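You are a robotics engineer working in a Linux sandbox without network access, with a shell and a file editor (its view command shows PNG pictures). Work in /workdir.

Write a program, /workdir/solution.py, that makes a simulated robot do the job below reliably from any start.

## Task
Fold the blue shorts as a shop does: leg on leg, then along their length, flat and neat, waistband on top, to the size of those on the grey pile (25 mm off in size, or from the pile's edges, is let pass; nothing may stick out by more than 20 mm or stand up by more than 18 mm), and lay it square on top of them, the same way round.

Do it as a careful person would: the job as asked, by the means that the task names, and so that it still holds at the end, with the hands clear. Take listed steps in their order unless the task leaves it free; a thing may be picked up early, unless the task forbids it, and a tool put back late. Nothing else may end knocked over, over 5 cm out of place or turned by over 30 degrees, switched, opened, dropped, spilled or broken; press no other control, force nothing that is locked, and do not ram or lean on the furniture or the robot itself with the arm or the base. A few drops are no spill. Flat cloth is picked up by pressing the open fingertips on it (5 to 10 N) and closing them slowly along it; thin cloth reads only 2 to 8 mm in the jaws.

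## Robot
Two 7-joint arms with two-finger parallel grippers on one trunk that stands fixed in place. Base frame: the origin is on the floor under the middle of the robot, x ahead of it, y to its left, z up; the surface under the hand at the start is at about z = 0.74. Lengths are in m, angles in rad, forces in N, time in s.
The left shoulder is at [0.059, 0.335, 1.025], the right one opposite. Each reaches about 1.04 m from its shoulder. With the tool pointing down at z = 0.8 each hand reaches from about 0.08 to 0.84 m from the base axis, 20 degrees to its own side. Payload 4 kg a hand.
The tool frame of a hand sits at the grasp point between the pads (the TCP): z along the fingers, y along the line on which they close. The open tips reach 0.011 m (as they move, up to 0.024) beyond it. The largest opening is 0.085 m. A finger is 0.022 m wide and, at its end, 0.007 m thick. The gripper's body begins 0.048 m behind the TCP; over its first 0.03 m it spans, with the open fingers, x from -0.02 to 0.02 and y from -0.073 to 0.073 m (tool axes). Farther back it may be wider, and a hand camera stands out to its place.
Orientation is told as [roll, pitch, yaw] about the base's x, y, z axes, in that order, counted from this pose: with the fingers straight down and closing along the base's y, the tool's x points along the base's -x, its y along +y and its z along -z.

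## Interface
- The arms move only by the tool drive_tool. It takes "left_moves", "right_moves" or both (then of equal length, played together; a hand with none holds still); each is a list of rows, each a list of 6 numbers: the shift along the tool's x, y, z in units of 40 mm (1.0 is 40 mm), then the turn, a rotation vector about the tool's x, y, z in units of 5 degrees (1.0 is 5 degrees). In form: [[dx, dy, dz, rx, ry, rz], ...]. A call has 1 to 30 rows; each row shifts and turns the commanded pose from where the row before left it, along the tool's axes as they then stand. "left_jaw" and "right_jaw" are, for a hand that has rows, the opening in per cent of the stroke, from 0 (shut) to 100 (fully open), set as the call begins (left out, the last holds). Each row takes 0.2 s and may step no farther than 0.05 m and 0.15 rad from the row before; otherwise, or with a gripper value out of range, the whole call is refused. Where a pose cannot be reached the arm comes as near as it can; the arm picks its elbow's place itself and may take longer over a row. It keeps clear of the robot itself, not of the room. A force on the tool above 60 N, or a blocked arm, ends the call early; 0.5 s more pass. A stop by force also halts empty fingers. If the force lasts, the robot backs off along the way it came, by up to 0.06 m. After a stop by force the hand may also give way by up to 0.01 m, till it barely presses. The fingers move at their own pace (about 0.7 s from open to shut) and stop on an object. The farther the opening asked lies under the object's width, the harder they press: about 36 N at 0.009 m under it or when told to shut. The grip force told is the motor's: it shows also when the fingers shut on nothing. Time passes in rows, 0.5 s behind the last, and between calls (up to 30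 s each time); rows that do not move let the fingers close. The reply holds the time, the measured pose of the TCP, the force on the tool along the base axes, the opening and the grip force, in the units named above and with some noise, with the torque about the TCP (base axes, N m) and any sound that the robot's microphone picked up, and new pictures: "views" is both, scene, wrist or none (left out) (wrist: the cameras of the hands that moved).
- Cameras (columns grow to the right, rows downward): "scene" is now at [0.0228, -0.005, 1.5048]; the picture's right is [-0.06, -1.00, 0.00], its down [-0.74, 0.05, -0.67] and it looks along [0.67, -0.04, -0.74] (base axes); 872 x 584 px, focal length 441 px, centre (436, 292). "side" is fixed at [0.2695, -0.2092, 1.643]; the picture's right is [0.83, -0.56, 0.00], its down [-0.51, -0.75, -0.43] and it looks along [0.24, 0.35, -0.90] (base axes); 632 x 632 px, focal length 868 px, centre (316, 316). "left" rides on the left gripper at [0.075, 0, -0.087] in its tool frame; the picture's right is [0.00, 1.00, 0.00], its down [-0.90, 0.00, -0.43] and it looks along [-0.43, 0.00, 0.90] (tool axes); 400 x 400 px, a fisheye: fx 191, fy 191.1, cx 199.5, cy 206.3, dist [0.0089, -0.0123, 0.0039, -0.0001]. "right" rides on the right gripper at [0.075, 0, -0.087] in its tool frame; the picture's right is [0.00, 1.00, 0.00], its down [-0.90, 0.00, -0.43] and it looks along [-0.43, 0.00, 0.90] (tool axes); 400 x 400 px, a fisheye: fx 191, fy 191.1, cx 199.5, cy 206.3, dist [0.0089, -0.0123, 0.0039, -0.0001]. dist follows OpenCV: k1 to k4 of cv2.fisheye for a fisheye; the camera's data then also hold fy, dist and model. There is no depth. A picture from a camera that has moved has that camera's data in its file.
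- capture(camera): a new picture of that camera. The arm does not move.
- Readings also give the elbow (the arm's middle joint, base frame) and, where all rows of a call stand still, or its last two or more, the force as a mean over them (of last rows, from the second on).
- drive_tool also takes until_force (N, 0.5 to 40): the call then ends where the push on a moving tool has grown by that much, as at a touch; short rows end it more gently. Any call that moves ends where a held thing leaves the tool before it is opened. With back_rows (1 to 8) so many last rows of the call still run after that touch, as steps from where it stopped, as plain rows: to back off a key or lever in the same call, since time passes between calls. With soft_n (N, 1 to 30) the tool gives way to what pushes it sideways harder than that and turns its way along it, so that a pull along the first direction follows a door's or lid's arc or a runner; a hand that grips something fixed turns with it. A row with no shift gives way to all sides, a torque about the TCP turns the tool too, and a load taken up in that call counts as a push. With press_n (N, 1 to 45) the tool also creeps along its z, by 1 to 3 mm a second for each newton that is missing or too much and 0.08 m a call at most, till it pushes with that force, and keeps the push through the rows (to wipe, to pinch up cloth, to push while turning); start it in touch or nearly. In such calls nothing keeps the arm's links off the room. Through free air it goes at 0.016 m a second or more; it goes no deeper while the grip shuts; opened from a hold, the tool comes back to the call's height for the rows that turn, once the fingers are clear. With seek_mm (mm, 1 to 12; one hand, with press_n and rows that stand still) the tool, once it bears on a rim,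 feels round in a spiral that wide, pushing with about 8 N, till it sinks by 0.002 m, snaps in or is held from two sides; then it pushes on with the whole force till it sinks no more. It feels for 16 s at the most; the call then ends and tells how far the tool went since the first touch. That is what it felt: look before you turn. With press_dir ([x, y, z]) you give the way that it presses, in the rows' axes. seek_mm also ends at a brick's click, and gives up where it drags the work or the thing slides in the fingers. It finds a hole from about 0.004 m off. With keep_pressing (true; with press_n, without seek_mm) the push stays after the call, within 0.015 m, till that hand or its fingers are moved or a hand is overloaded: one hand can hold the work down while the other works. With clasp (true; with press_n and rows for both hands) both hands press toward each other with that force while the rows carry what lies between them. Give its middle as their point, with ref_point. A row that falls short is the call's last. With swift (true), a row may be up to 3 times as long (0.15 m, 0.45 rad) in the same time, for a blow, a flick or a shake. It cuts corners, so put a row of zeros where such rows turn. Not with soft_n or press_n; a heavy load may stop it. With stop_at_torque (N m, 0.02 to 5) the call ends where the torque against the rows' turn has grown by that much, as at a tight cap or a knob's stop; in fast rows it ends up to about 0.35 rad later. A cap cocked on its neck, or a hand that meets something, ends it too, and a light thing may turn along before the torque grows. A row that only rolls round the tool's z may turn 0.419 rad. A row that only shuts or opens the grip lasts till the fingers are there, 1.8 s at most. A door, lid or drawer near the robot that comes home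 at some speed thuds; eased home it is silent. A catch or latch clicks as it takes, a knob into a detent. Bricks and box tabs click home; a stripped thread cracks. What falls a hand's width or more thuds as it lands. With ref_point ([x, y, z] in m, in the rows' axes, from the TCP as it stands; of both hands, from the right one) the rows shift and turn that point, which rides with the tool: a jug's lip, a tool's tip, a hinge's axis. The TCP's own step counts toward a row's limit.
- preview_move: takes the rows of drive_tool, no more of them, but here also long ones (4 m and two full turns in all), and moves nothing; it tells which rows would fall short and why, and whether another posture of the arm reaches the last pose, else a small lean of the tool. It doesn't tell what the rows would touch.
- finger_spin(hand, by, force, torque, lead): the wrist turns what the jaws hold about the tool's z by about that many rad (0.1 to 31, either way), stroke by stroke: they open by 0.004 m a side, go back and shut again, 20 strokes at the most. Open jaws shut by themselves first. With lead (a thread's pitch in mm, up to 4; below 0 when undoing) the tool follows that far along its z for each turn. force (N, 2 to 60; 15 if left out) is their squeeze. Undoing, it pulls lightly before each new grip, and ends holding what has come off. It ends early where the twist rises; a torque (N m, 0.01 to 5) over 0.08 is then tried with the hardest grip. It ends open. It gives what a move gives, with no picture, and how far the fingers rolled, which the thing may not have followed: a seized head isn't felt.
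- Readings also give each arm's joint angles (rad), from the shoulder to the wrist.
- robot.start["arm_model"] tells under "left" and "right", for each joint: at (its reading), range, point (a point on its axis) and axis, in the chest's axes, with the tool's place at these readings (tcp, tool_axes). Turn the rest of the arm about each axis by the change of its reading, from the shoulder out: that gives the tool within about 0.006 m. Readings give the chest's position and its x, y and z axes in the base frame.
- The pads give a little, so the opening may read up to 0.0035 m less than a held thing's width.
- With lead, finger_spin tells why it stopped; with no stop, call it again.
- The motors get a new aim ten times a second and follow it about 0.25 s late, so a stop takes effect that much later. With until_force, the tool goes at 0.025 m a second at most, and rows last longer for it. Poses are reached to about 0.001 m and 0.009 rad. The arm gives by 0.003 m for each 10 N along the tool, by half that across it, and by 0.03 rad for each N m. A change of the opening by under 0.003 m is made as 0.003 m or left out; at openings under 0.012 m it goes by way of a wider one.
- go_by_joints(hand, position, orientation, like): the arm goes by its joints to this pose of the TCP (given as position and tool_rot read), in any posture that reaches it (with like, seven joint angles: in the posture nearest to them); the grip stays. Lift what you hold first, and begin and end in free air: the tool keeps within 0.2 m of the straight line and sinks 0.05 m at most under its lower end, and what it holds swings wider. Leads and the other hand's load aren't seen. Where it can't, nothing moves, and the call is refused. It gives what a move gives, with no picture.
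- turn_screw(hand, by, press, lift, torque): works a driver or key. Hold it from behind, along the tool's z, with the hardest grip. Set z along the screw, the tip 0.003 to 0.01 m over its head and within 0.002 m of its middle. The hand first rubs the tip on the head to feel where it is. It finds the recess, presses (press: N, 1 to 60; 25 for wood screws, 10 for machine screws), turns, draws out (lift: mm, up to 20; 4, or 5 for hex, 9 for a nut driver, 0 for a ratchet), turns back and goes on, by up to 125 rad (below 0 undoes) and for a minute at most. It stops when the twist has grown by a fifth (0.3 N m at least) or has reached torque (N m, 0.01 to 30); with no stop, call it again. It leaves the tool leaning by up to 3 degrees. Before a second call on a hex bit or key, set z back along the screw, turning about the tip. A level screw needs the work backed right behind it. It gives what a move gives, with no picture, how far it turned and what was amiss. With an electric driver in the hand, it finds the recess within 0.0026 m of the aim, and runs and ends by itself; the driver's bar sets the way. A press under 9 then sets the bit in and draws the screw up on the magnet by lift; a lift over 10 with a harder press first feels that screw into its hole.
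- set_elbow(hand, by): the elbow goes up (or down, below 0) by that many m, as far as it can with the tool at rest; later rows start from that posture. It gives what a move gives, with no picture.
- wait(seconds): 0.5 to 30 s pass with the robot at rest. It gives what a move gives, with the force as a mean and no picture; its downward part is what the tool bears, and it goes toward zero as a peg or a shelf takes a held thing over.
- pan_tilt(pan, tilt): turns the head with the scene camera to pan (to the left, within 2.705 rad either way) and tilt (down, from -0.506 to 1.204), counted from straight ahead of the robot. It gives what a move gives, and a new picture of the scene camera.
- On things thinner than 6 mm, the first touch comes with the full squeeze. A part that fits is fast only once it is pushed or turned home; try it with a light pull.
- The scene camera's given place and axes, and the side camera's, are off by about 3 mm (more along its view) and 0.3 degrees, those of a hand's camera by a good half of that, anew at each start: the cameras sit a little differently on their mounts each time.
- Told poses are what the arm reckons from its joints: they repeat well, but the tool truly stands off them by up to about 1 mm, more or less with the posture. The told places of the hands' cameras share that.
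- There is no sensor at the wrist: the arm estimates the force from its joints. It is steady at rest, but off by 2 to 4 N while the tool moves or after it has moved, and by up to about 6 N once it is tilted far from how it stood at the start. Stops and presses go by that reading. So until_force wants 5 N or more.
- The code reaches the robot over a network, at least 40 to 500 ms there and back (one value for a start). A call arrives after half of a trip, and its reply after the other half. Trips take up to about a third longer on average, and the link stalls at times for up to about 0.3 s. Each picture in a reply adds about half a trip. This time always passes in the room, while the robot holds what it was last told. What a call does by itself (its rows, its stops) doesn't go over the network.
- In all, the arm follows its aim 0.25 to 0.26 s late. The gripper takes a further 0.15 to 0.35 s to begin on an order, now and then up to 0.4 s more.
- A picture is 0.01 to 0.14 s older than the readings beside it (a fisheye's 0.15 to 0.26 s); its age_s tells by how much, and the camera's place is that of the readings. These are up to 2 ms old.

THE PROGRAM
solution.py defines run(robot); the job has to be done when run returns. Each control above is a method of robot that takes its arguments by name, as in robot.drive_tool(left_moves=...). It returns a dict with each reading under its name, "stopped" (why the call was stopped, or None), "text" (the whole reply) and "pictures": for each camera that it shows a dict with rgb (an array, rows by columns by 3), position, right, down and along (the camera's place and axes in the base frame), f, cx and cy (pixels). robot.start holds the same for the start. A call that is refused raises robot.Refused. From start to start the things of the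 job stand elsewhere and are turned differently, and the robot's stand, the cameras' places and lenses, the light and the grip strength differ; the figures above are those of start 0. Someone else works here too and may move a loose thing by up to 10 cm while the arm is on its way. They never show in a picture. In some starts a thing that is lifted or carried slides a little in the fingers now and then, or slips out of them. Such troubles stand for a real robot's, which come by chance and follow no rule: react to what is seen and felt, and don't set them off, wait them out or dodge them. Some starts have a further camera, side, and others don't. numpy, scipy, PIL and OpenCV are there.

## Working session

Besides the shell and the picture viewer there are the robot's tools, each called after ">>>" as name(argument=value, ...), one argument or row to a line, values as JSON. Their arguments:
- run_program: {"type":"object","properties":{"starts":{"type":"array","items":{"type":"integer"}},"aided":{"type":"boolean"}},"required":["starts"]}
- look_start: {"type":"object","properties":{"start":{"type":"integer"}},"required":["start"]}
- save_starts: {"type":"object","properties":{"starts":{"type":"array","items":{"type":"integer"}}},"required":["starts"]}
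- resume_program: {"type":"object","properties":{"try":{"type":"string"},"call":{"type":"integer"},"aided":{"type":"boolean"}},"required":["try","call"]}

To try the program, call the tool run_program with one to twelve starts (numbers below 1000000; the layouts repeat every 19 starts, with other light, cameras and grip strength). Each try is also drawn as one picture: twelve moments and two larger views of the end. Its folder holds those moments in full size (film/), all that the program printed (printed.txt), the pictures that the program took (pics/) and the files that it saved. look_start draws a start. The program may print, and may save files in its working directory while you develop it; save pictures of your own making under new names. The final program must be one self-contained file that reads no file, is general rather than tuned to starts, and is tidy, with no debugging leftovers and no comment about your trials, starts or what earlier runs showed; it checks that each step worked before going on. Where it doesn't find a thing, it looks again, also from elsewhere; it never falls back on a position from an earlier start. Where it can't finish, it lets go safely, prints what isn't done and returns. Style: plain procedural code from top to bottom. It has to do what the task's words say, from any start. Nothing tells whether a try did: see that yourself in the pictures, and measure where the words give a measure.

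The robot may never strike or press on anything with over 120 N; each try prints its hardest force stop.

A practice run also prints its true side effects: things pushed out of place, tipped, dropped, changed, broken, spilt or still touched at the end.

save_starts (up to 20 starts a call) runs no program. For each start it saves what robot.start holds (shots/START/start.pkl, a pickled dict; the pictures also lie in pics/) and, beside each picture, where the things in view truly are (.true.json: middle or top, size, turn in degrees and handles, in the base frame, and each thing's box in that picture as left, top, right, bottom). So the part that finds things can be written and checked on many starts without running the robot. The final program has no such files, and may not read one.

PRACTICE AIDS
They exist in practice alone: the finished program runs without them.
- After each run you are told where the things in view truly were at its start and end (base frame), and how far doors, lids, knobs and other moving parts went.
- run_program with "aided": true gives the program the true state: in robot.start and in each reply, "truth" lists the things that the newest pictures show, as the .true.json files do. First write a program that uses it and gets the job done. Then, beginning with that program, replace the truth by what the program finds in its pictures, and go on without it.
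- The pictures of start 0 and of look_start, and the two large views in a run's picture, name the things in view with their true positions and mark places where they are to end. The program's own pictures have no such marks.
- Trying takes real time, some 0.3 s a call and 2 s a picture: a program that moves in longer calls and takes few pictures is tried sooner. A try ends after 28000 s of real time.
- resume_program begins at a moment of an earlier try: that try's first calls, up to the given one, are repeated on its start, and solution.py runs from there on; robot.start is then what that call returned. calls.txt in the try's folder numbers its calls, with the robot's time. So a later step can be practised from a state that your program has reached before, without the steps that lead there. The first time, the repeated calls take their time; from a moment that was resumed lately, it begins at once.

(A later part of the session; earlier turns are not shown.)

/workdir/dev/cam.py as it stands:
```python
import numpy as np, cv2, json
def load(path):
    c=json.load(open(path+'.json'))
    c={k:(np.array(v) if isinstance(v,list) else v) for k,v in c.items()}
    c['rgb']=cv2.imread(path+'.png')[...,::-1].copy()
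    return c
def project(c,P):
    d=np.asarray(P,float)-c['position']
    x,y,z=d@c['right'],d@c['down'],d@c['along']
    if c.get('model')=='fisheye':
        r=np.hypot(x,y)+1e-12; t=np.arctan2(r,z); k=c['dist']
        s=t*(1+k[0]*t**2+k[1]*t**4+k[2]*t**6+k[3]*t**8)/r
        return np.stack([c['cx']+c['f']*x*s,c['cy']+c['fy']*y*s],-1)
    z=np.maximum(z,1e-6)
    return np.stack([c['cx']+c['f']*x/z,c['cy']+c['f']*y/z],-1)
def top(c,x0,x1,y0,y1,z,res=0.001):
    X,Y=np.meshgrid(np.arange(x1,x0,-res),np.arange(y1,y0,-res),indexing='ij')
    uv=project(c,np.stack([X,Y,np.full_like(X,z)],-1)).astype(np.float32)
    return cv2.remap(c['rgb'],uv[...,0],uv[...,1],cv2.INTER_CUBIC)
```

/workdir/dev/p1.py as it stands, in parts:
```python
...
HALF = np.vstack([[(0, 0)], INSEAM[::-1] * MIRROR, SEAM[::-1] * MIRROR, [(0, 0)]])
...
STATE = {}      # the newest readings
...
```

View /workdir/dev/v.png

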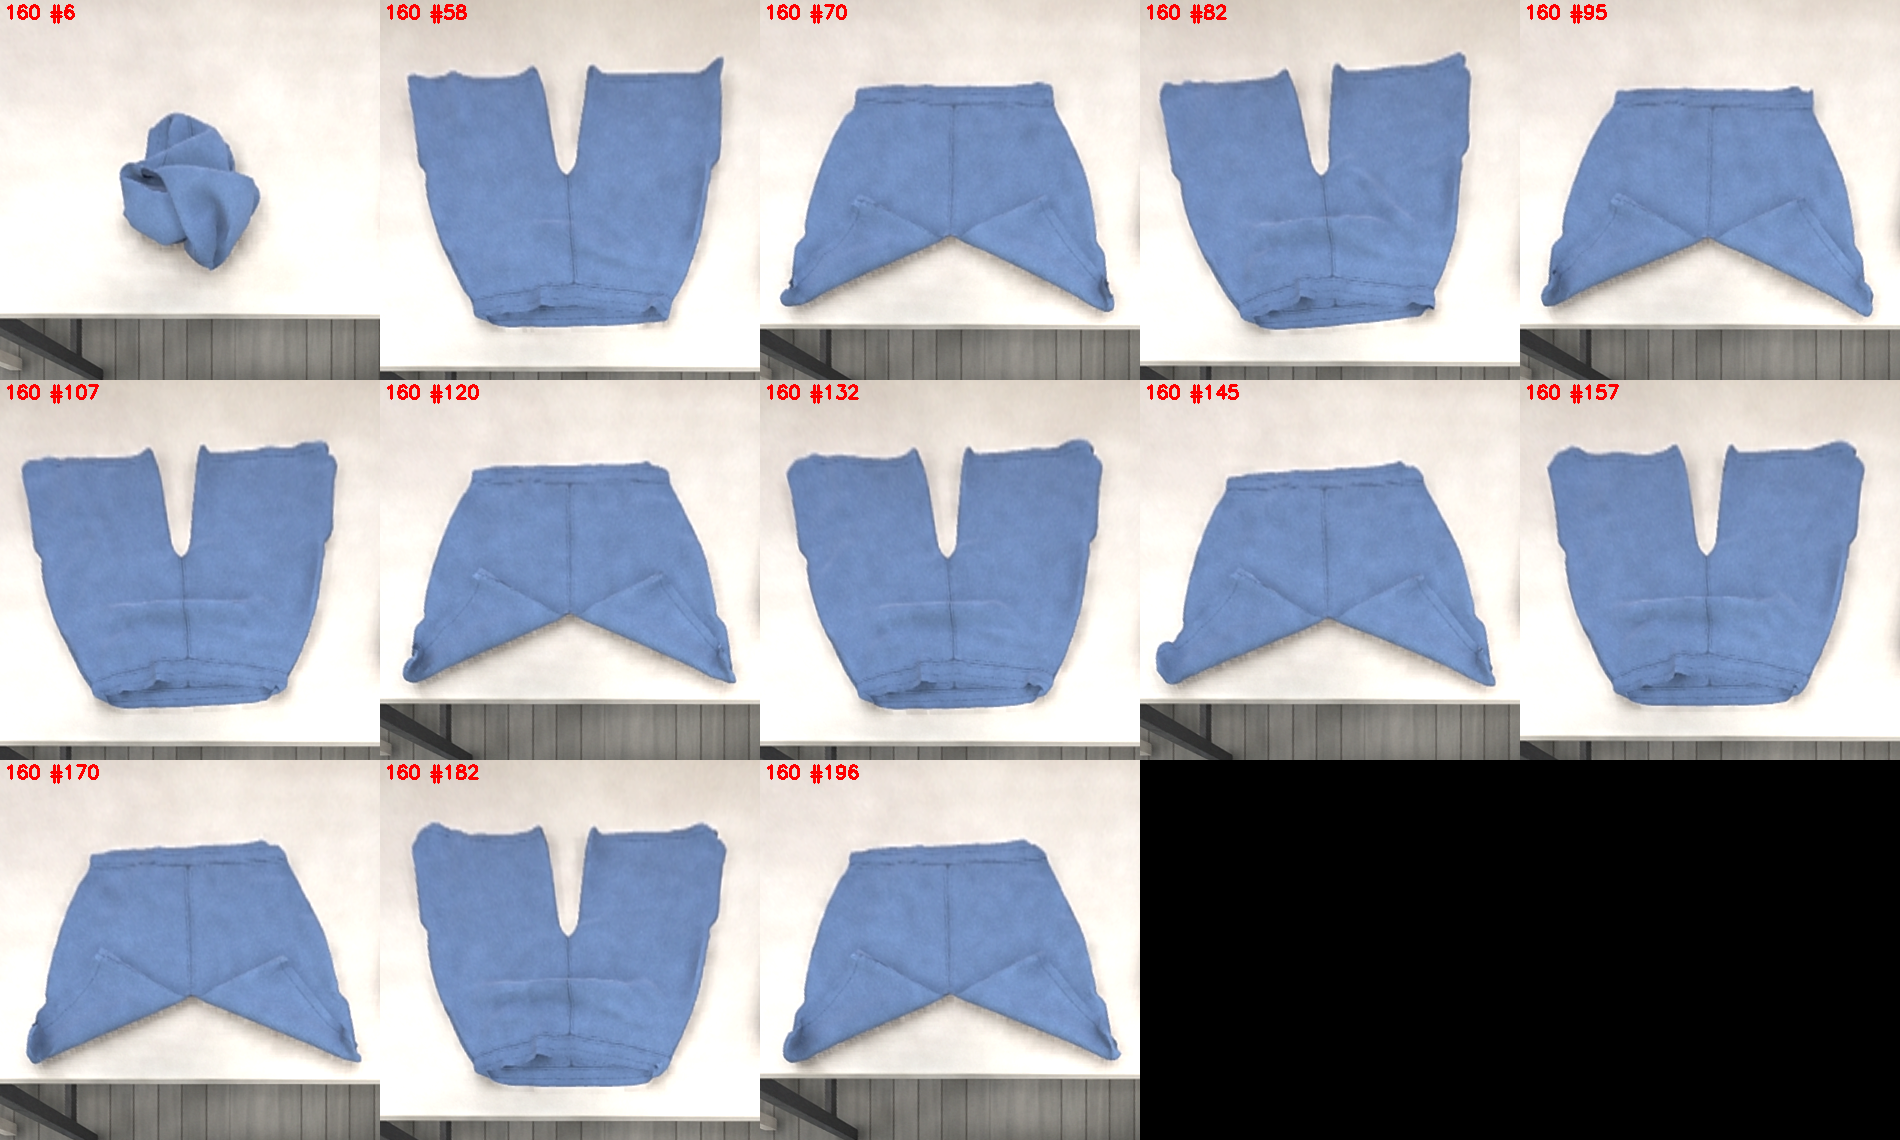

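```bash
cd /workdir; python3 - <<'E'
import glob,re,ast,numpy as np
for run in ('032','033','034','036'):
  for d in sorted(glob.glob('runs/%s_start*'%run)):
    try: L=open(d+'/log.txt').read().split('\n')
    except: continue
    out=[]; 
    for l in L:
        m=re.search(r'STATE (\d) (\d+) ([\d.]+) (\[.*\]) ([\d.]+) ([\d.]+)',l)
        if m:
            p=ast.literal_eval(m.group(4)); a=float(m.group(3)); c=float(m.group(5))
            if a>.19 and np.cos(p[2])>0: out.append('F%d/%d'%(c*1000,float(m.group(6))*100))
            elif c>.8: out.append('a%d'%(float(m.group(6))*100))
            else: out.append('.')
        if 'SHAKE' in l: out.append('S')
        if '] width' in l: out.append('[w%s]'%l.split('width')[1].split()[0])
        if '] RESULT' in l: out.append('[R%s]'%l.split('RESULT')[1].split(']')[1].split()[1])
    print(d[5:].replace('start',''),' '.join(out))
E
```

```text
032_77 . a34 F998/37 [w0.286] [w0.372] . a33 F994/36 [w0.284] . a49 a33 F988/43 [w0.295] [R0.877]
032_79 . a29 F997/35 [w0.319] [R0.918] . . . . F999/37 [w0.31] [R0.913]
032_80 . . a26 F997/36 [w0.293] . . . . . . .
032_81 . . . F994/39 [w0.303] . . a34 F994/42 [w0.284] . a33 F994/34 [w0.299] [R0.887]
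032_82 . a28 F929/37 . F998/38 . a34 F986/41 [w0.277] . a32 a37 . . . a36 F990/35
032_84 . . . F997/39 [w0.284] . . a38 F988/39 [w0.305]
032_85 . . . a32 . . . . . a30 a30 a30 a31 a30 a30 a31 a30 a30 a30 a30 a30 a30 a30 a30 a30 a30 a30 a30 a31 a30 a30 a30 a30 a30 a30 a30 a30 a30 a30 a30 a30 a30 a30 a30 a30 a30 a30
032_86 . . a47 . . a50 a48 a49 a43 F913/48 a38 a45 a38 F985/45 . a38 F963/42 a36
032_87 . . a37 F992/33 [w0.299] . . . . . . . . . . . . . . . . . . . . . . . .
032_89 . a39 a40 a39 a40 a39 a39 a39 a39 a40 a39 a39 a39 a39 a39 a39 a39 a39 a39 a39 a39 a39 a40 a40 a39 a40 a39 a39 a40 a40 a39 a39 a39 a39 a39 a39 a39 a39 a39 a39 a39 a39 a39 a40 a39 a39 a39 a39 a39 a39 a39 a39 a39 a39 a39 a39 a39 a39 a39 a39 a39 a39 a39 a39 a39 a39 a39 a39 a39 a39 a39 a39 a39 a39 a39 a39 a39 a39 a40 a39 a39 a40 a39 a39 a39 a39 a39 a40 a39 a40 a39 a39 a39 a39 a39 a39 a39 a39 a39 a39 a39 a39 a39 a39 a39 a39 a39 a39 a39 a39 a39 a39 a39 a39 a40 a39 a39 a40 a39 a39 a39 a39 a39 a39 a39 a39 a39 a39 a39 a39 a39 a39 a39 a39 a39 a39 a40 a39 a39 a39 a39 a39 a39 a39 a39 a39 a39 a39 a39 a39 a39
032_91 . . a35 F988/38 a37 F983/44 a39 F976/44 [w0.279] . a36 F997/38 a29 F991/39 [w0.285]
032_93 . . . . . . . . . a44 . . . . . . . . . . . . .
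033_100 . S . a33 F991/38 [w0.302] [R0.914]
033_101 . . a33 F998/35 [w0.289] [R0.891]
033_103 . S . a30 F991/34 a31 F835/37 a36 F997/38 a33 F997/40 [w0.296] [R0.91]
033_104 . . F989/35 a34 F995/36 [w0.277] . a38 F992/38 a38 F994/42 a41 F988/42 [w0.306] [R0.964]
033_105 . S . a30 F982/44 a41 F993/41 [w0.296] . a37 . a28
033_106 . . . . . . . . . . a30
033_107 . . a29 F998/31 [w0.292] [R0.869]
033_108 . S . F995/41 a30 F998/41 [w0.313] [R0.753]
033_110 . . . . a31 F990/39 [w0.299] [R0.933]
033_112 . a37 F996/33 [w0.319] [R0.755]
033_96 . a34 F998/33 [w0.276] . a35 F991/40 [w0.299] [R0.903]
033_99 . . a29 F999/35 . S a31 F997/35 [w0.296] [R0.898]
034_117 . . a29 F999/35 [w0.308] [R0.894]
034_123 . . . a35 F996/37 a35 F996/37 [w0.28] [w0.285] [R0.801]
034_124 . . a33 a38 a31 F967/38 a33 F990/39 a34 F988/38 a35 F991/37 [w0.314] [w0.314]
034_125 . . F998/34 [w0.298] [R0.94]
034_127 . a33 F982/36 [w0.3] [R0.883]
034_128 . . a34 F992/40 a31 F990/35 a33 F804/39 a38 F952/37 a36 F986/38 . F987/40 [w0.312] [R0.856]
034_131 . . a25 F996/37 [w0.29] [R0.902]
034_133 . . . a28 F997/41 a37 F998/37 a32 F998/36 a33 F996/39 [w0.271] [R0.789]
034_142 . a33 F998/37 a32 F999/40 [w0.27] . a36 F994/39
034_143 . .
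034_146 . a33 F995/39 a34 F998/37 a34 F996/37 a34 F998/38 a33 F998/38 . F995/39 a36 F996/40 a35
034_150 . a39 F997/36 [w0.302] [R0.911]
036_152 . . a28 F996/35 a30 F998/38 [w0.293] [R0.728]
036_155 . a35 F992/35 a32 F989/40 [w0.283] [R0.917]
036_158 . . a32 F997/36 a33 F991/44 a39 F987/43 [w0.273] . a37 F985/42 [w0.266] [w0.271]
036_160 . a35 F978/40 a36 F956/43 a36 F957/45 a39 F954/45 a41 F945/46 a41 F943/45 a44
036_161 . . a29 F995/37 a32 F992/40 [w0.297] [R0.846]
036_162 . a49 a34 F959/39 a31 F982/36 [w0.299] [R0.696]
036_165 . a33 F984/32 a30 F989/32 [w0.297] . . a39 F973/40 [w0.311] [R0.884]
036_166 . . a28 F989/35 a32 F990/36 [w0.294] [R0.939]
036_169 . a34 F989/41 a37 F992/40 [w0.318] [R0.879]
036_181 . . a33 F982/36 a28 F981/33 [w0.323] [R0.738]
036_185 . . a33 F994/36 a33 F992/35 [w0.301] [R0.819]
036_200 . . a32 F985/38 a30 F984/36 [w0.284] [R0.748]
```

```bash
cd /workdir; COLS=5 PX=380 HALF=0.33 python3 dev/stage.py 036 'FORCED' scene 0 152,155,158,161,162,165,166,169,181,185 && cp dev/v.png /tmp/a.png; COLS=5 PX=380 HALF=0.33 python3 dev/stage.py 034 '\] HALF' scene -2 117,125,127,131,150 && python3 -c "
import cv2,numpy as np
a=cv2.imread('/tmp/a.png');b=cv2.imread('dev/v.png');cv2.imwrite('dev/v.png',np.vstack([a,b[:380]]))"
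```

```text
(no output)
```

View /workdir/dev/v.png

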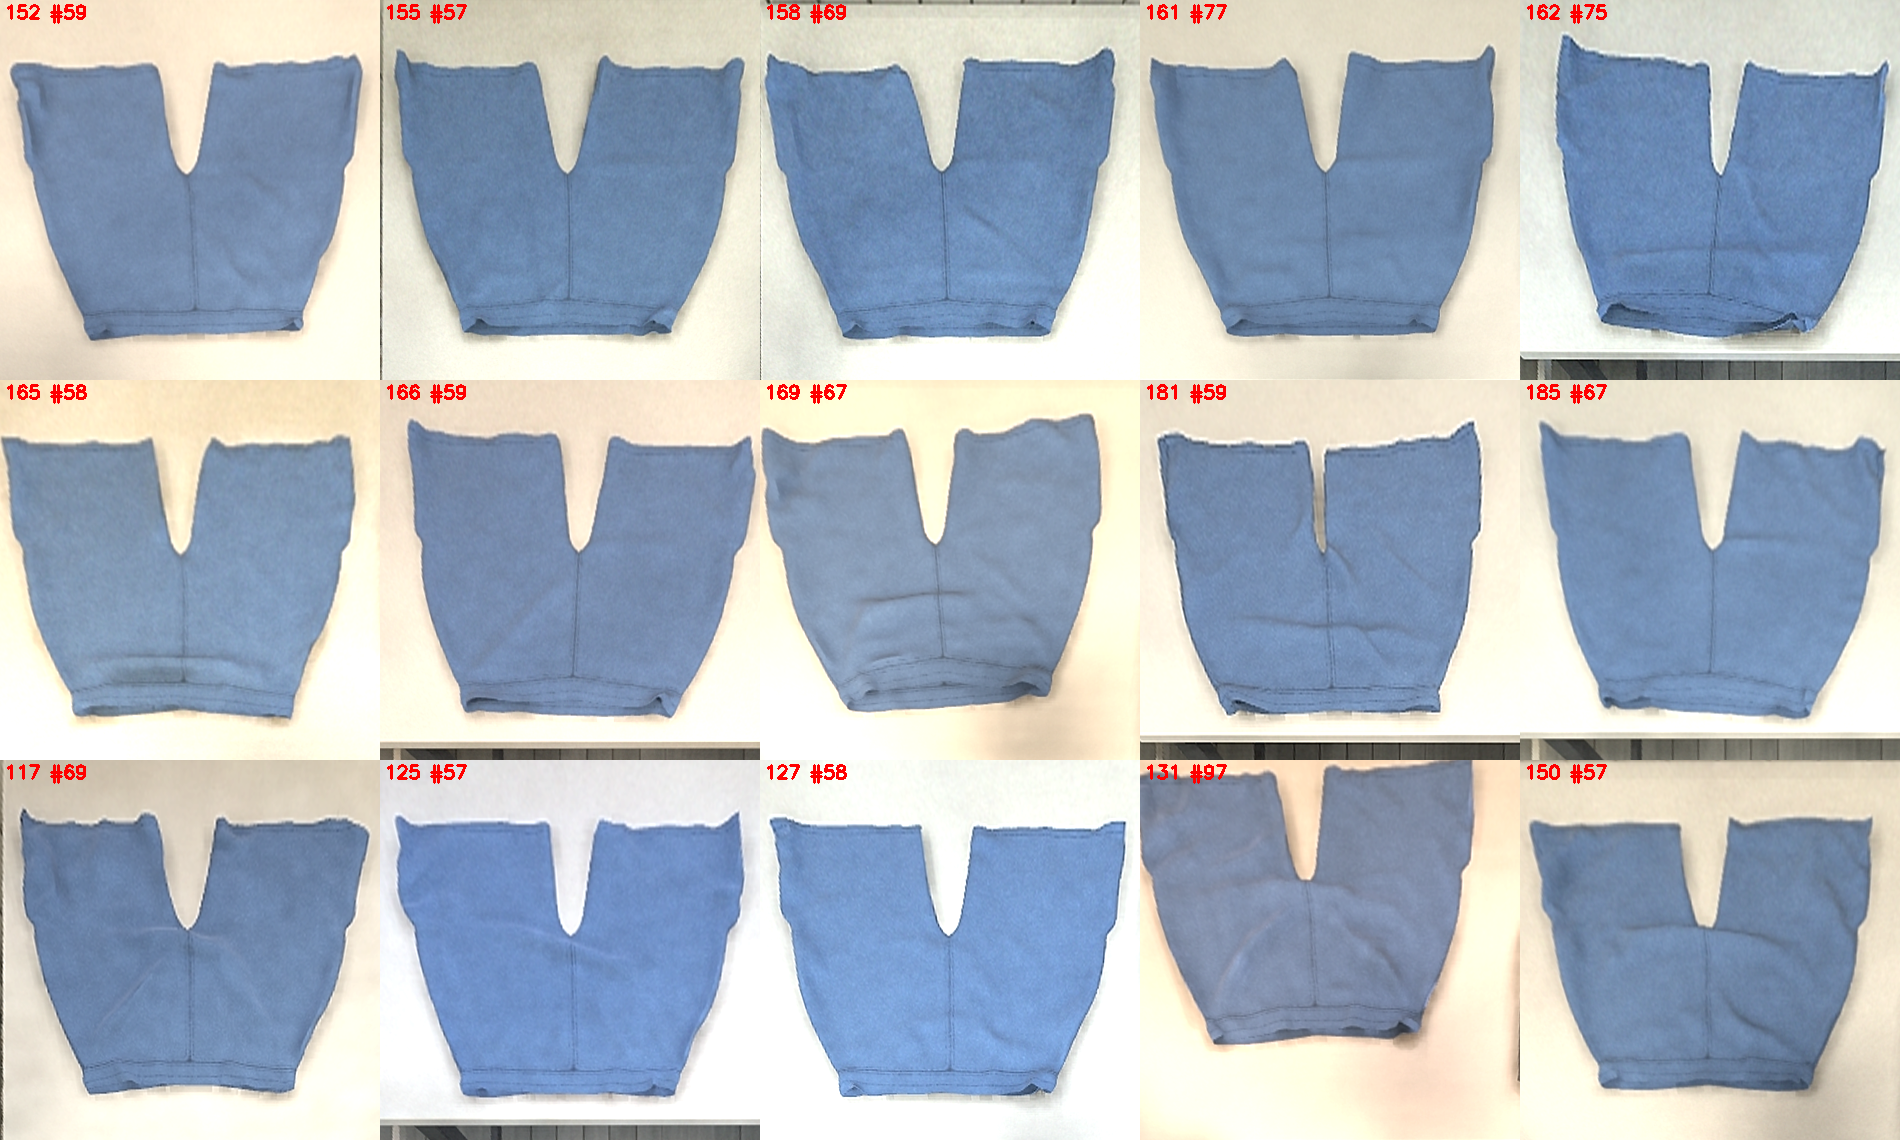

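```bash
cd /workdir; COLS=5 PX=380 HALF=0.29 python3 dev/stage.py 036 '\] HALF' scene 0 152,155,158,161,162,165,166,169,181,185,200; for s in 152 155 158 161 162 165 166 169 181 185 200; do echo == $s; grep -B3 -A3 '\] hem' runs/036_start$s/log.txt | grep -E 'drive|hem' | cut -c1-250 | tail -5 | head -4; done
```

```text
== 152
[89|235.7|1784]   drive 1 press_n=7 left_ja=0 right_j=0  ('l', [0.845, 0.404, 0.768, 0.326, -0.22, -0.622], [-1.9, -3.3, 6.5], 0.0024, [-0.4, -0.8, 0.7]) ('r', [0.397, 0.266, 0.767, 0.005, -0.002, 0.83], [2.0, 0.0, 6.2], 0.0027, [0.8, -0.8, -0.5])
[89|235.7|1784] hem -0.3 0.018 [0.861, -0.178, 0.771, 0.834, -0.534, 0.724]
[90|241.3|1872]   drive 22   ('l', [0.861, -0.178, 0.771, 0.834, -0.534, 0.724], [-3.9, -1.2, 1.9], 0.002, [0.5, -0.1, -1.7]) ('r', [0.417, -0.098, 0.778, -0.031, 0.599, -0.728], [2.3, 3.4, 3.9], 0.0027, [-0.4, -0.8, -1.2])
[91|243.1|1900]   drive 1 left_ja=26 right_j=26  ('l', [0.861, -0.178, 0.771, 0.834, -0.534, 0.724], [-1.6, -2.6, 3.5], 0.0219, [0.5, -0.1, -1.7]) ('r', [0.417, -0.098, 0.778, -0.031, 0.599, -0.728], [0.0, 4.6, 3.4], 0.0216, [-0.4, -0.8, -1.2])
== 155
[86|201.4|1531]   drive 1 press_n=7 left_ja=0 right_j=0  ('l', [0.86, 0.3, 0.769, 0.346, -0.272, -0.686], [-1.6, 1.7, 6.3], 0.0024, [-0.3, -0.9, 0.6]) ('r', [0.41, 0.187, 0.766, 0.005, -0.005, 0.768], [3.5, 0.5, 7.0], 0.0021, [0.7, -0.7, -0.6])
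[86|201.4|1531] hem -0.3 0.048 [0.839, -0.276, 0.799, 0.874, -0.684, 0.657]
[87|207.4|1613]   drive 25   ('l', [0.839, -0.276, 0.799, 0.874, -0.684, 0.657], [-3.6, 2.6, 0.6], 0.0024, [0.6, -0.1, -1.8]) ('r', [0.411, -0.163, 0.778, 0.009, 0.6, -0.796], [3.0, -0.5, 4.3], 0.0024, [-0.6, -0.8, -0.9])
[88|209.5|1640]   drive 1 left_ja=26 right_j=26  ('l', [0.839, -0.276, 0.799, 0.874, -0.684, 0.657], [-1.3, 1.3, -0.7], 0.0225, [0.6, -0.1, -1.8]) ('r', [0.411, -0.163, 0.778, 0.009, 0.6, -0.796], [0.4, 0.9, 2.0], 0.0219, [-0.6, -0.8, -0.9])
== 158
[180|379.9|3074]   drive 1 press_n=7 left_ja=0 right_j=0  ('l', [0.836, 0.352, 0.769, 0.284, -0.218, -0.664], [-2.1, 1.4, 4.0], 0.0021, [-0.4, -1.0, 0.5]) ('r', [0.39, 0.234, 0.768, 0.002, -0.001, 0.789], [-0.5, -0.9, 6.1], 0.0029, [0.8, -0.8, -0.6])
[180|379.9|3074] hem -0.3 0.018 [0.822, -0.214, 0.772, 0.755, -0.543, 0.674]
[181|385.0|3105]   drive 22   ('l', [0.822, -0.214, 0.772, 0.755, -0.543, 0.674], [-5.5, 2.3, -1.2], 0.0016, [0.5, -0.4, -2.0]) ('r', [0.396, -0.097, 0.778, -0.003, 0.6, -0.778], [1.1, 1.3, 4.5], 0.0029, [-0.4, -0.8, -1.3])
[182|387.4|3123]   drive 1 left_ja=26 right_j=26  ('l', [0.822, -0.214, 0.772, 0.755, -0.543, 0.674], [-3.7, 1.7, 0.8], 0.0216, [0.5, -0.4, -2.0]) ('r', [0.396, -0.097, 0.778, -0.003, 0.6, -0.778], [-0.5, 1.8, 0.1], 0.0216, [-0.4, -0.8, -1.3])
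== 161
[106|252.4|1775]   drive 1 press_n=7 left_ja=0 right_j=0  ('l', [0.84, 0.466, 0.768, 0.388, -0.273, -0.627], [-3.8, -1.1, 5.9], 0.0023, [-0.5, -0.8, 0.8]) ('r', [0.397, 0.34, 0.768, 0.138, 0.149, 0.83], [1.8, -2.1, 6.0], 0.0023, [0.9, -0.7, -0.6])
[106|252.4|1775] hem -0.3 0.018 [0.841, -0.109, 0.776, 0.626, -0.356, 0.717]
[107|257.8|1854]   drive 23   ('l', [0.841, -0.109, 0.776, 0.626, -0.356, 0.717], [-1.1, -1.3, 2.3], 0.0023, [0.5, -0.2, -1.4]) ('r', [0.408, -0.017, 0.778, -0.027, 0.599, -0.74], [-0.9, -0.9, 3.8], 0.0026, [-0.2, -0.8, -1.3])
[108|259.1|1873]   drive 1 left_ja=26 right_j=26  ('l', [0.841, -0.109, 0.776, 0.626, -0.356, 0.717], [-2.4, -1.3, 2.5], 0.0224, [0.5, -0.2, -1.4]) ('r', [0.408, -0.017, 0.778, -0.027, 0.599, -0.74], [-1.5, -1.7, 2.4], 0.0215, [-0.2, -0.8, -1.3])
== 162
[106|249.3|2084]   drive 1 press_n=7 left_ja=0 right_j=0  ('l', [0.982, 0.367, 0.766, 0.871, -0.311, -0.352], [-3.0, -0.5, 5.5], 0.0024, [-0.4, -1.2, 0.4]) ('r', [0.54, 0.293, 0.769, 0.243, 0.218, 0.732], [-1.0, -0.4, 6.3], 0.0024, [0.7, -0.8, -0.6])
[106|249.3|2084] hem -0.235 0.048 [0.949, -0.13, 0.795, 1.143, -0.598, 0.254]
[107|256.4|2143]   drive 22   ('l', [0.949, -0.13, 0.795, 1.143, -0.598, 0.254], [-0.8, -0.8, -1.2], 0.0024, [0.6, 0.5, -1.5]) ('r', [0.523, -0.065, 0.778, 0.029, 0.599, -0.83], [-2.4, 0.7, 1.4], 0.0024, [-0.3, -0.9, -1.3])
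[108|258.5|2157]   drive 1 left_ja=26 right_j=26  ('l', [0.949, -0.13, 0.795, 1.143, -0.598, 0.254], [0.5, 0.6, -0.9], 0.0223, [0.6, 0.5, -1.5]) ('r', [0.523, -0.065, 0.778, 0.029, 0.599, -0.83], [-2.7, 0.4, 0.4], 0.0216, [-0.3, -0.9, -1.3])
== 165
[163|357.5|2760]   drive 1 press_n=7 left_ja=0 right_j=0  ('l', [0.836, 0.489, 0.769, 0.423, -0.302, -0.627], [-3.2, -2.3, 6.9], 0.0019, [-0.6, -1.0, 0.8]) ('r', [0.405, 0.341, 0.769, 0.169, 0.178, 0.823], [0.3, -2.2, 6.7], 0.0048, [0.9, -0.7, -0.6])
[163|357.5|2760] hem -0.3 0.018 [0.84, -0.109, 0.776, 0.626, -0.356, 0.708]
[164|363.2|2825]   drive 24   ('l', [0.84, -0.109, 0.776, 0.626, -0.356, 0.708], [-0.4, 0.3, 1.0], 0.0019, [0.4, -0.4, -1.5]) ('r', [0.412, -0.021, 0.778, -0.024, 0.6, -0.742], [-1.7, -1.8, 1.5], 0.0048, [-0.2, -0.8, -1.3])
[165|364.4|2840]   drive 1 left_ja=26 right_j=26  ('l', [0.84, -0.109, 0.776, 0.626, -0.356, 0.708], [0.8, -0.2, 1.2], 0.0221, [0.4, -0.4, -1.5]) ('r', [0.412, -0.021, 0.778, -0.024, 0.6, -0.742], [-1.9, -1.2, -0.5], 0.0216, [-0.2, -0.8, -1.3])
== 166
[90|212.6|1567]   drive 1 press_n=7 left_ja=0 right_j=0  ('l', [0.907, 0.416, 0.767, 0.634, -0.425, -0.593], [-2.8, 2.5, 3.5], 0.0025, [-0.5, -1.2, 0.8]) ('r', [0.466, 0.317, 0.768, 0.181, 0.175, 0.787], [0.8, -2.8, 7.6], 0.0025, [0.9, -0.7, -0.5])
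[90|212.6|1567] hem -0.3 0.025 [0.887, -0.156, 0.777, 0.903, -0.536, 0.593]
[91|218.3|1645]   drive 24   ('l', [0.887, -0.156, 0.777, 0.903, -0.536, 0.593], [-2.7, 4.0, 0.8], 0.0025, [0.5, -0.0, -2.0]) ('r', [0.466, -0.052, 0.778, -0.0, 0.6, -0.786], [3.8, -2.9, 2.9], 0.0025, [-0.3, -0.8, -1.2])
[92|219.6|1665]   drive 1 left_ja=26 right_j=26  ('l', [0.887, -0.156, 0.777, 0.903, -0.536, 0.593], [-0.8, 1.7, 0.0], 0.0224, [0.5, -0.1, -2.0]) ('r', [0.466, -0.052, 0.778, -0.0, 0.6, -0.786], [1.3, -2.2, 1.4], 0.0224, [-0.3, -0.8, -1.2])
== 169
[97|244.3|1806]   drive 1 press_n=7 left_ja=0 right_j=0  ('l', [0.834, 0.482, 0.768, 0.364, -0.238, -0.582], [-3.2, -1.5, 7.0], 0.0028, [-0.5, -0.8, 0.8]) ('r', [0.406, 0.343, 0.768, 0.133, 0.155, 0.87], [0.2, -2.1, 5.1], 0.0024, [0.9, -0.7, -0.5])
[97|244.3|1806] hem -0.3 0.018 [0.844, -0.095, 0.777, 0.605, -0.331, 0.755]
[98|249.7|1900]   drive 22   ('l', [0.844, -0.095, 0.777, 0.605, -0.331, 0.755], [-1.6, -0.2, 1.8], 0.0024, [0.4, -0.3, -1.5]) ('r', [0.417, -0.026, 0.778, -0.052, 0.598, -0.698], [2.0, -2.4, 5.6], 0.0024, [-0.2, -0.8, -1.3])
[99|252.1|1938]   drive 1 left_ja=26 right_j=26  ('l', [0.844, -0.095, 0.777, 0.605, -0.331, 0.755], [0.0, -1.2, 3.3], 0.0216, [0.4, -0.3, -1.5]) ('r', [0.417, -0.026, 0.778, -0.052, 0.598, -0.698], [0.9, -1.9, -0.3], 0.0224, [-0.2, -0.8, -1.3])
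== 181
[90|226.8|1784]   drive 1 press_n=7 left_ja=0 right_j=0  ('l', [0.927, 0.424, 0.767, 0.689, -0.333, -0.454], [-1.3, 1.1, 5.9], 0.0032, [-0.5, -1.2, 0.6]) ('r', [0.496, 0.303, 0.77, 0.185, 0.214, 0.863], [-1.0, -1.7, 5.8], 0.0029, [0.8, -0.6, -0.4])
[90|226.8|1784] hem -0.3 0.048 [0.944, -0.134, 0.797, 1.06, -0.562, 0.615]
[91|232.9|1875]   drive 24   ('l', [0.944, -0.134, 0.797, 1.06, -0.562, 0.615], [-1.9, -0.7, -0.3], 0.0029, [0.5, 0.0, -1.7]) ('r', [0.522, -0.067, 0.778, -0.048, 0.598, -0.703], [-0.6, -1.2, 4.3], 0.0023, [-0.3, -0.8, -1.0])
[92|234.4|1901]   drive 1 left_ja=26 right_j=26  ('l', [0.944, -0.134, 0.797, 1.06, -0.562, 0.615], [1.4, 0.5, -1.2], 0.0216, [0.5, 0.0, -1.8]) ('r', [0.522, -0.067, 0.778, -0.048, 0.598, -0.703], [-0.5, -0.4, 2.3], 0.0224, [-0.3, -0.8, -1.0])
== 185
[97|215.5|1778]   drive 1 press_n=7 left_ja=0 right_j=0  ('l', [0.898, 0.44, 0.768, 0.615, -0.373, -0.554], [-4.1, 0.1, 5.8], 0.004, [-0.5, -0.8, 0.9]) ('r', [0.457, 0.314, 0.768, 0.17, 0.178, 0.83], [1.2, -1.4, 7.3], 0.0021, [0.8, -0.8, -0.6])
[97|215.5|1778] hem -0.3 0.026 [0.899, -0.136, 0.778, 0.942, -0.528, 0.647]
[98|221.1|1866]   drive 24   ('l', [0.899, -0.136, 0.778, 0.942, -0.528, 0.647], [-2.1, 1.9, 1.3], 0.0029, [0.5, 0.0, -1.2]) ('r', [0.468, -0.055, 0.778, -0.028, 0.599, -0.737], [-0.3, -1.7, 3.6], 0.0021, [-0.3, -0.9, -1.3])
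[99|222.4|1887]   drive 1 left_ja=26 right_j=26  ('l', [0.899, -0.136, 0.778, 0.942, -0.528, 0.647], [-1.8, 1.2, 2.5], 0.0217, [0.5, 0.0, -1.2]) ('r', [0.468, -0.055, 0.778, -0.028, 0.599, -0.737], [1.2, -0.3, 0.7], 0.022, [-0.3, -0.9, -1.3])
== 200
[90|242.4|1993]   drive 1 press_n=7 left_ja=0 right_j=0  ('l', [0.946, 0.388, 0.767, 0.73, -0.329, -0.43], [-2.7, 3.2, 3.9], 0.0024, [-0.4, -1.1, 0.6]) ('r', [0.505, 0.296, 0.769, 0.17, 0.18, 0.822], [0.2, -1.7, 7.0], 0.0024, [0.8, -0.7, -0.4])
[90|242.4|1993] hem -0.275 0.048 [0.949, -0.129, 0.795, 1.118, -0.582, 0.497]
[91|248.2|2067]   drive 22   ('l', [0.949, -0.129, 0.795, 1.118, -0.582, 0.497], [-2.5, 3.0, -0.7], 0.0019, [0.5, 0.3, -1.6]) ('r', [0.522, -0.063, 0.778, -0.02, 0.6, -0.755], [-0.4, 1.2, 2.9], 0.0019, [-0.3, -0.8, -1.1])
[92|249.7|2082]   drive 1 left_ja=26 right_j=26  ('l', [0.949, -0.129, 0.795, 1.118, -0.582, 0.497], [-1.9, 2.3, -0.2], 0.0221, [0.5, 0.3, -1.6]) ('r', [0.522, -0.063, 0.778, -0.02, 0.6, -0.755], [-0.4, 1.7, 1.7], 0.0221, [-0.3, -0.8, -1.1])
```

View /workdir/dev/v.png

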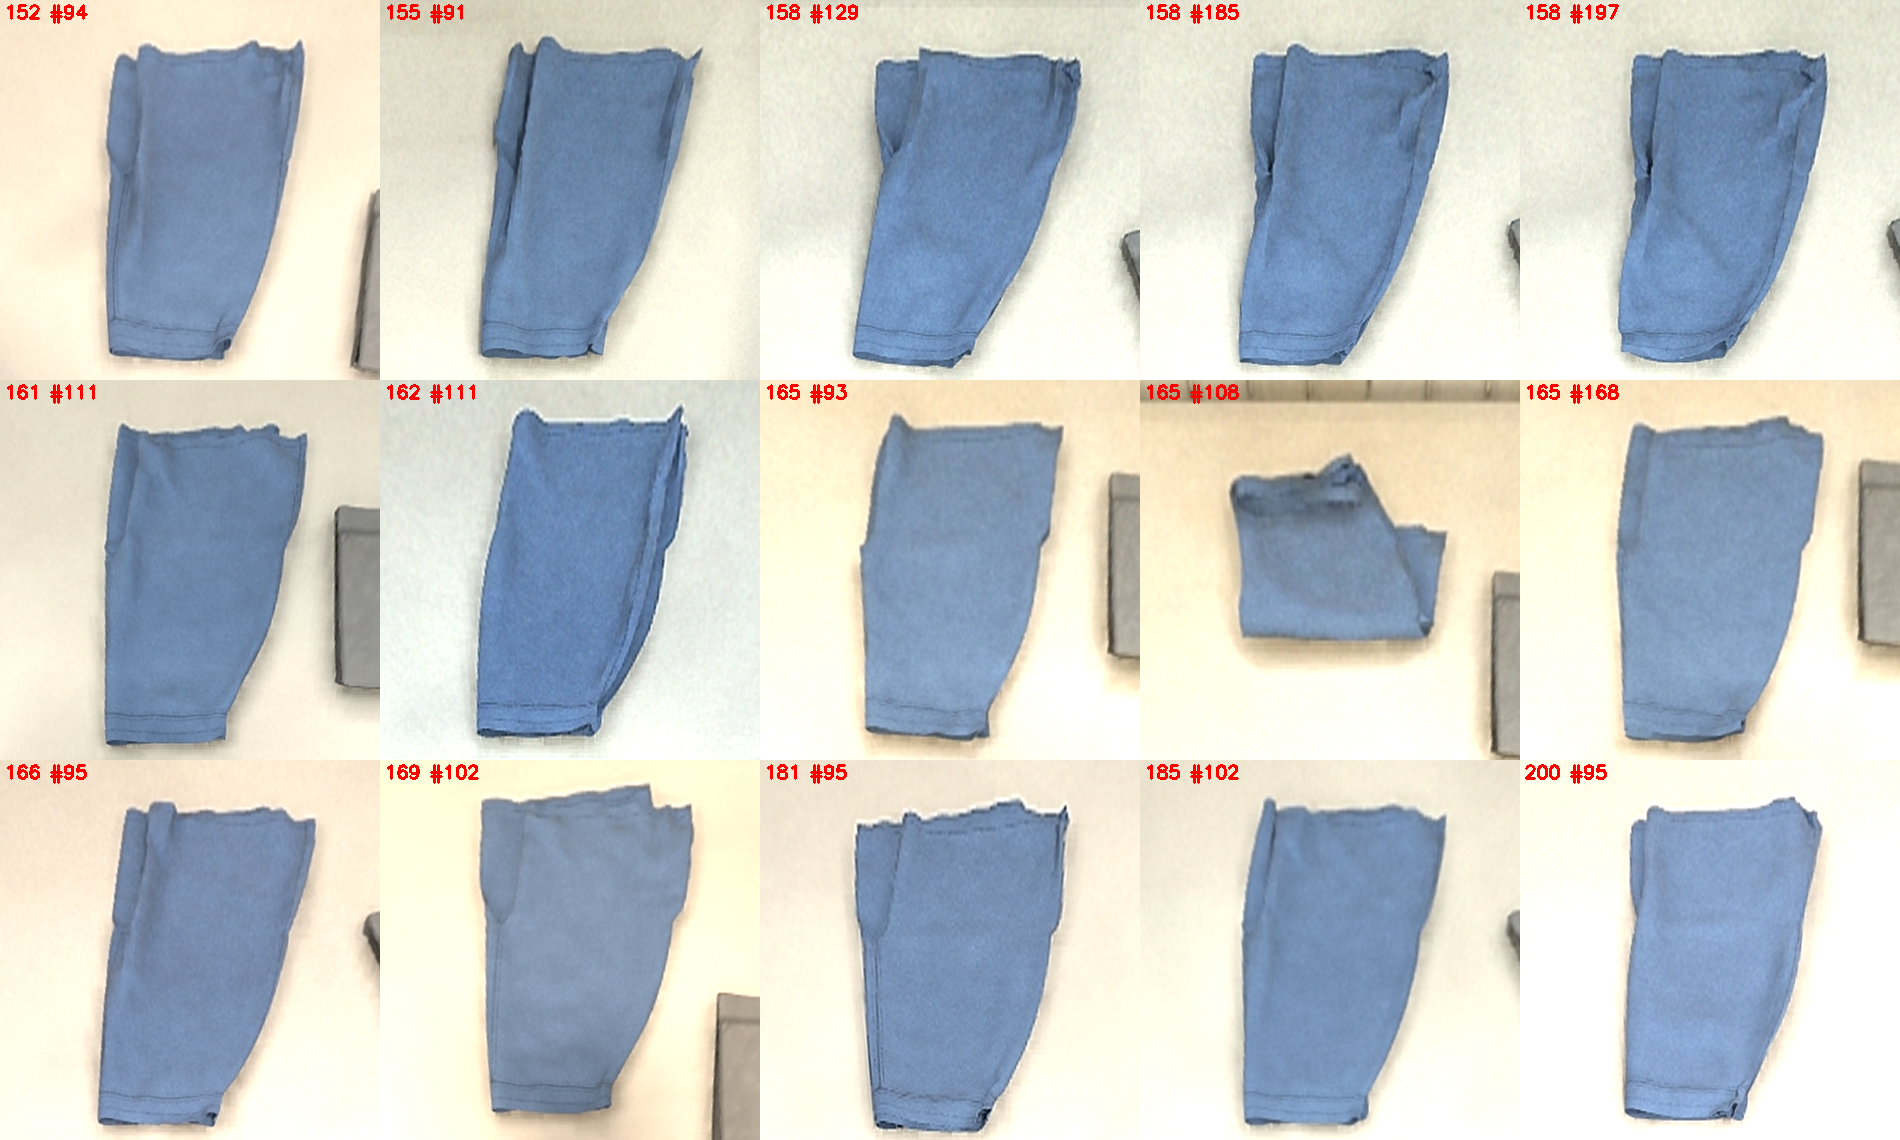

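```bash
cd /workdir; python3 - <<'E'
import glob,re,ast,numpy as np
rows=[]
num=lambda s:[float(x) for x in re.findall(r'-?\d+\.?\d*(?:e-?\d+)?',s)]
for d in sorted(glob.glob('runs/03[2346]_start*')):
    try: L=open(d+'/log.txt').read().split('\n')
    except: continue
    for i,l in enumerate(L):
        if '] hem' in l:
            legs=[num(x.split('leg')[1]) for x in L[:i] if '] leg' in x][-2:]
            st=[num(x.split('STATE')[1]) for x in L[:i] if '] STATE' in x][-1]
            nxt=L[i:i+16]
            h=[x for x in nxt if '] HALF' in x]; w=[x for x in nxt if '] width' in x]; t=[x for x in nxt if 'TRUTH' in x]
            if not h or not t: continue
            H=num(h[0].split('HALF')[1]); W=num(w[0].split('width')[1]) if w else [0,0]; T=num(t[0].split('TRUTH')[1])
            c=np.array(T[2:14]).reshape(4,3); dd=c[0]-c[1]
            hem=num(l.split('hem')[1])[0]
            grip=[x for x in L[:i] if 'press_n=7 left_ja=0' in x][-1]; g=re.findall(r"\], (0\.\d+), \[",grip)
            rows.append((legs[1][2],d[5:].replace('start',''),legs[0][2],legs[1][4],legs[0][4],st[-1],st[-2],hem,H[3],H[4],W[0],W[1],np.hypot(*dd[:2]),g))
print('R.out  run  L.out R.in L.in tuck con hem | contrast area width slope hemdist')
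for r in sorted(rows): print('%.3f %-8s %.3f %6.3f %6.3f %.2f %.3f %.3f | %.2f %.3f %.3f %6.3f %.3f'%r[:-1],r[-1])
E
```

```text
R.out  run  L.out R.in L.in tuck con hem | contrast area width slope hemdist
0.260 033_104  0.300  0.049  0.054 0.43 0.988 -0.300 | 0.85 0.118 0.306 -0.014 0.071 ['0.0024', '0.0019']
0.260 034_124  0.304  0.051  0.062 0.37 0.991 -0.300 | 0.88 0.118 0.314  0.006 0.084 ['0.0019', '0.0024']
0.266 033_105  0.281  0.046  0.030 0.41 0.993 -0.220 | 0.93 0.118 0.296 -0.030 0.032 ['0.0026', '0.002']
0.268 033_104  0.303  0.048  0.067 0.37 0.995 -0.300 | 0.96 0.115 0.277 -0.103 0.009 ['0.0012', '0.0019']
0.268 033_108  0.286  0.050  0.054 0.41 0.998 -0.300 | 0.84 0.114 0.313 -0.012 0.077 ['0.0028', '0.0028']
0.269 032_91   0.277  0.046  0.046 0.44 0.976 -0.300 | 0.93 0.110 0.279 -0.074 0.052 ['0.0024', '0.0028']
0.269 036_200  0.265  0.032  0.027 0.37 0.984 -0.275 | 0.95 0.113 0.284 -0.073 0.043 ['0.0024', '0.0024']
0.272 033_103  0.287  0.049  0.060 0.41 0.997 -0.300 | 0.97 0.114 0.296 -0.025 0.037 ['0.0037', '0.0087']
0.273 032_81   0.308  0.048  0.062 0.35 0.994 -0.300 | 0.98 0.112 0.299 -0.042 0.061 ['0.0017', '0.0028']
0.275 033_112  0.287  0.031  0.047 0.33 0.996 -0.300 | 0.81 0.123 0.319  0.050 0.054 ['0.0023', '0.0029']
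0.275 036_181  0.264  0.028  0.027 0.34 0.981 -0.300 | 0.77 0.127 0.323  0.037 0.069 ['0.0032', '0.0029']
0.276 033_96   0.300  0.054  0.069 0.41 0.991 -0.300 | 0.97 0.113 0.299 -0.022 0.033 ['0.0015', '0.002']
0.276 036_185  0.293  0.047  0.059 0.35 0.992 -0.300 | 0.90 0.117 0.301 -0.025 0.030 ['0.004', '0.0021']
0.277 034_128  0.276  0.058  0.061 0.41 0.987 -0.300 | 0.74 0.123 0.312  0.019 0.064 ['0.0036', '0.0032']
0.277 034_133  0.277  0.048  0.051 0.40 0.996 -0.300 | 0.95 0.108 0.271 -0.093 0.038 ['0.0035', '0.0019']
0.278 032_80   0.291  0.051  0.060 0.36 0.997 -0.300 | 0.97 0.108 0.293 -0.012 0.045 ['0.0019', '0.0032']
0.279 034_150  0.300  0.043  0.056 0.36 0.997 -0.300 | 0.99 0.112 0.302 -0.011 0.040 ['0.0017', '0.0024']
0.279 036_158  0.285  0.037  0.058 0.43 0.985 -0.300 | 0.86 0.116 0.266 -0.106 0.034 ['0.0021', '0.0029']
0.279 036_161  0.287  0.047  0.053 0.40 0.992 -0.300 | 0.86 0.118 0.297 -0.018 0.036 ['0.0023', '0.0023']
0.280 036_165  0.310  0.047  0.073 0.41 0.973 -0.300 | 0.84 0.120 0.311  0.022 0.059 ['0.0019', '0.0048']
0.282 034_142  0.299  0.047  0.059 0.40 0.999 -0.300 | 0.98 0.109 0.270 -0.083 0.015 ['0.0015', '0.0033']
0.282 036_162  0.291  0.044  0.039 0.36 0.982 -0.235 | 0.93 0.119 0.299 -0.030 0.028 ['0.0024', '0.0024']
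0.283 033_96   0.279  0.063  0.052 0.34 0.998 -0.300 | 0.96 0.107 0.276 -0.069 0.023 ['0.0015', '0.0028']
0.283 036_169  0.284  0.044  0.046 0.40 0.992 -0.300 | 0.76 0.126 0.318  0.045 0.064 ['0.0028', '0.0024']
0.285 032_77   0.273  0.064  0.047 0.43 0.988 -0.300 | 0.99 0.112 0.295 -0.044 0.028 ['0.0024', '0.0024']
0.285 033_100  0.311  0.035  0.062 0.38 0.991 -0.300 | 0.92 0.117 0.302 -0.025 0.011 ['0.0019', '0.0051']
0.285 033_99   0.297  0.070  0.079 0.36 0.997 -0.300 | 0.96 0.112 0.296 -0.018 0.031 ['0.0023', '0.0021']
0.285 034_123  0.289  0.046  0.050 0.38 0.996 -0.300 | 0.93 0.111 0.280 -0.064 0.023 ['0.0019', '0.003']
0.286 033_107  0.291  0.061  0.043 0.32 0.998 -0.300 | 0.97 0.110 0.292 -0.029 0.014 ['0.0027', '0.0025']
0.286 036_166  0.294  0.049  0.049 0.36 0.990 -0.300 | 0.90 0.118 0.294 -0.044 0.019 ['0.0025', '0.0025']
0.287 034_125  0.299  0.051  0.044 0.35 0.998 -0.300 | 0.97 0.114 0.298 -0.037 0.017 ['0.002', '0.0028']
0.287 034_131  0.290  0.047  0.054 0.37 0.996 -0.300 | 0.98 0.110 0.290 -0.035 0.030 ['0.0025', '0.006']
0.288 032_77   0.298  0.069  0.059 0.37 0.998 -0.300 | 0.99 0.110 0.286 -0.048 0.015 ['0.0024', '0.0079']
0.289 032_81   0.292  0.052  0.056 0.42 0.994 -0.300 | 0.97 0.111 0.284 -0.040 0.028 ['0.0028', '0.0073']
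0.290 032_77   0.300  0.046  0.061 0.36 0.994 -0.300 | 0.96 0.106 0.284 -0.039 0.043 ['0.0048', '0.0041']
0.290 032_79   0.302  0.049  0.067 0.37 0.999 -0.300 | 0.84 0.120 0.310  0.022 0.039 ['0.0024', '0.0024']
0.290 036_155  0.289  0.056  0.059 0.40 0.989 -0.300 | 0.93 0.114 0.283 -0.074 0.030 ['0.0024', '0.0021']
0.290 036_158  0.280  0.044  0.041 0.43 0.987 -0.300 | 0.87 0.116 0.273 -0.084 0.038 ['0.0036', '0.0029']
0.292 032_84   0.271  0.054  0.051 0.40 0.997 -0.300 | 0.98 0.111 0.284 -0.056 0.006 ['0.002', '0.0024']
0.292 032_91   0.279  0.056  0.054 0.39 0.991 -0.300 | 0.98 0.111 0.285 -0.065 0.017 ['0.0032', '0.0032']
0.292 036_152  0.290  0.054  0.048 0.38 0.998 -0.300 | 0.89 0.116 0.293 -0.038 0.013 ['0.0024', '0.0027']
0.293 032_87   0.291  0.054  0.061 0.34 0.992 -0.300 | 0.98 0.112 0.299 -0.021 0.022 ['0.002', '0.0']
0.294 032_82   0.301  0.054  0.052 0.41 0.986 -0.300 | 0.97 0.109 0.277 -0.082 0.039 ['0.0024', '0.0024']
0.294 033_101  0.285  0.060  0.055 0.36 0.998 -0.300 | 0.99 0.110 0.289 -0.040 0.006 ['0.002', '0.0024']
0.295 032_79   0.278  0.063  0.046 0.36 0.997 -0.300 | 0.91 0.119 0.319  0.022 0.041 ['0.002', '0.0033']
0.295 036_165  0.310  0.062  0.062 0.33 0.989 -0.300 | 0.98 0.113 0.297 -0.024 0.041 ['0.0019', '0.0024']
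0.296 033_110  0.303  0.053  0.067 0.40 0.990 -0.300 | 0.99 0.112 0.299 -0.021 0.018 ['0.0019', '0.0024']
0.301 032_81   0.294  0.059  0.047 0.39 0.994 -0.301 | 0.96 0.116 0.303 -0.004 0.026 ['0.0017', '0.0039']
0.302 034_117  0.288  0.052  0.064 0.35 0.999 -0.303 | 0.97 0.114 0.308 -0.032 0.017 ['0.0024', '0.0024']
0.302 034_127  0.305  0.048  0.055 0.36 0.982 -0.302 | 0.98 0.116 0.300 -0.034 0.022 ['0.0016', '0.0029']
0.307 032_84   0.299  0.061  0.066 0.40 0.988 -0.307 | 0.97 0.114 0.305 -0.018 0.003 ['0.0024', '0.002']
```

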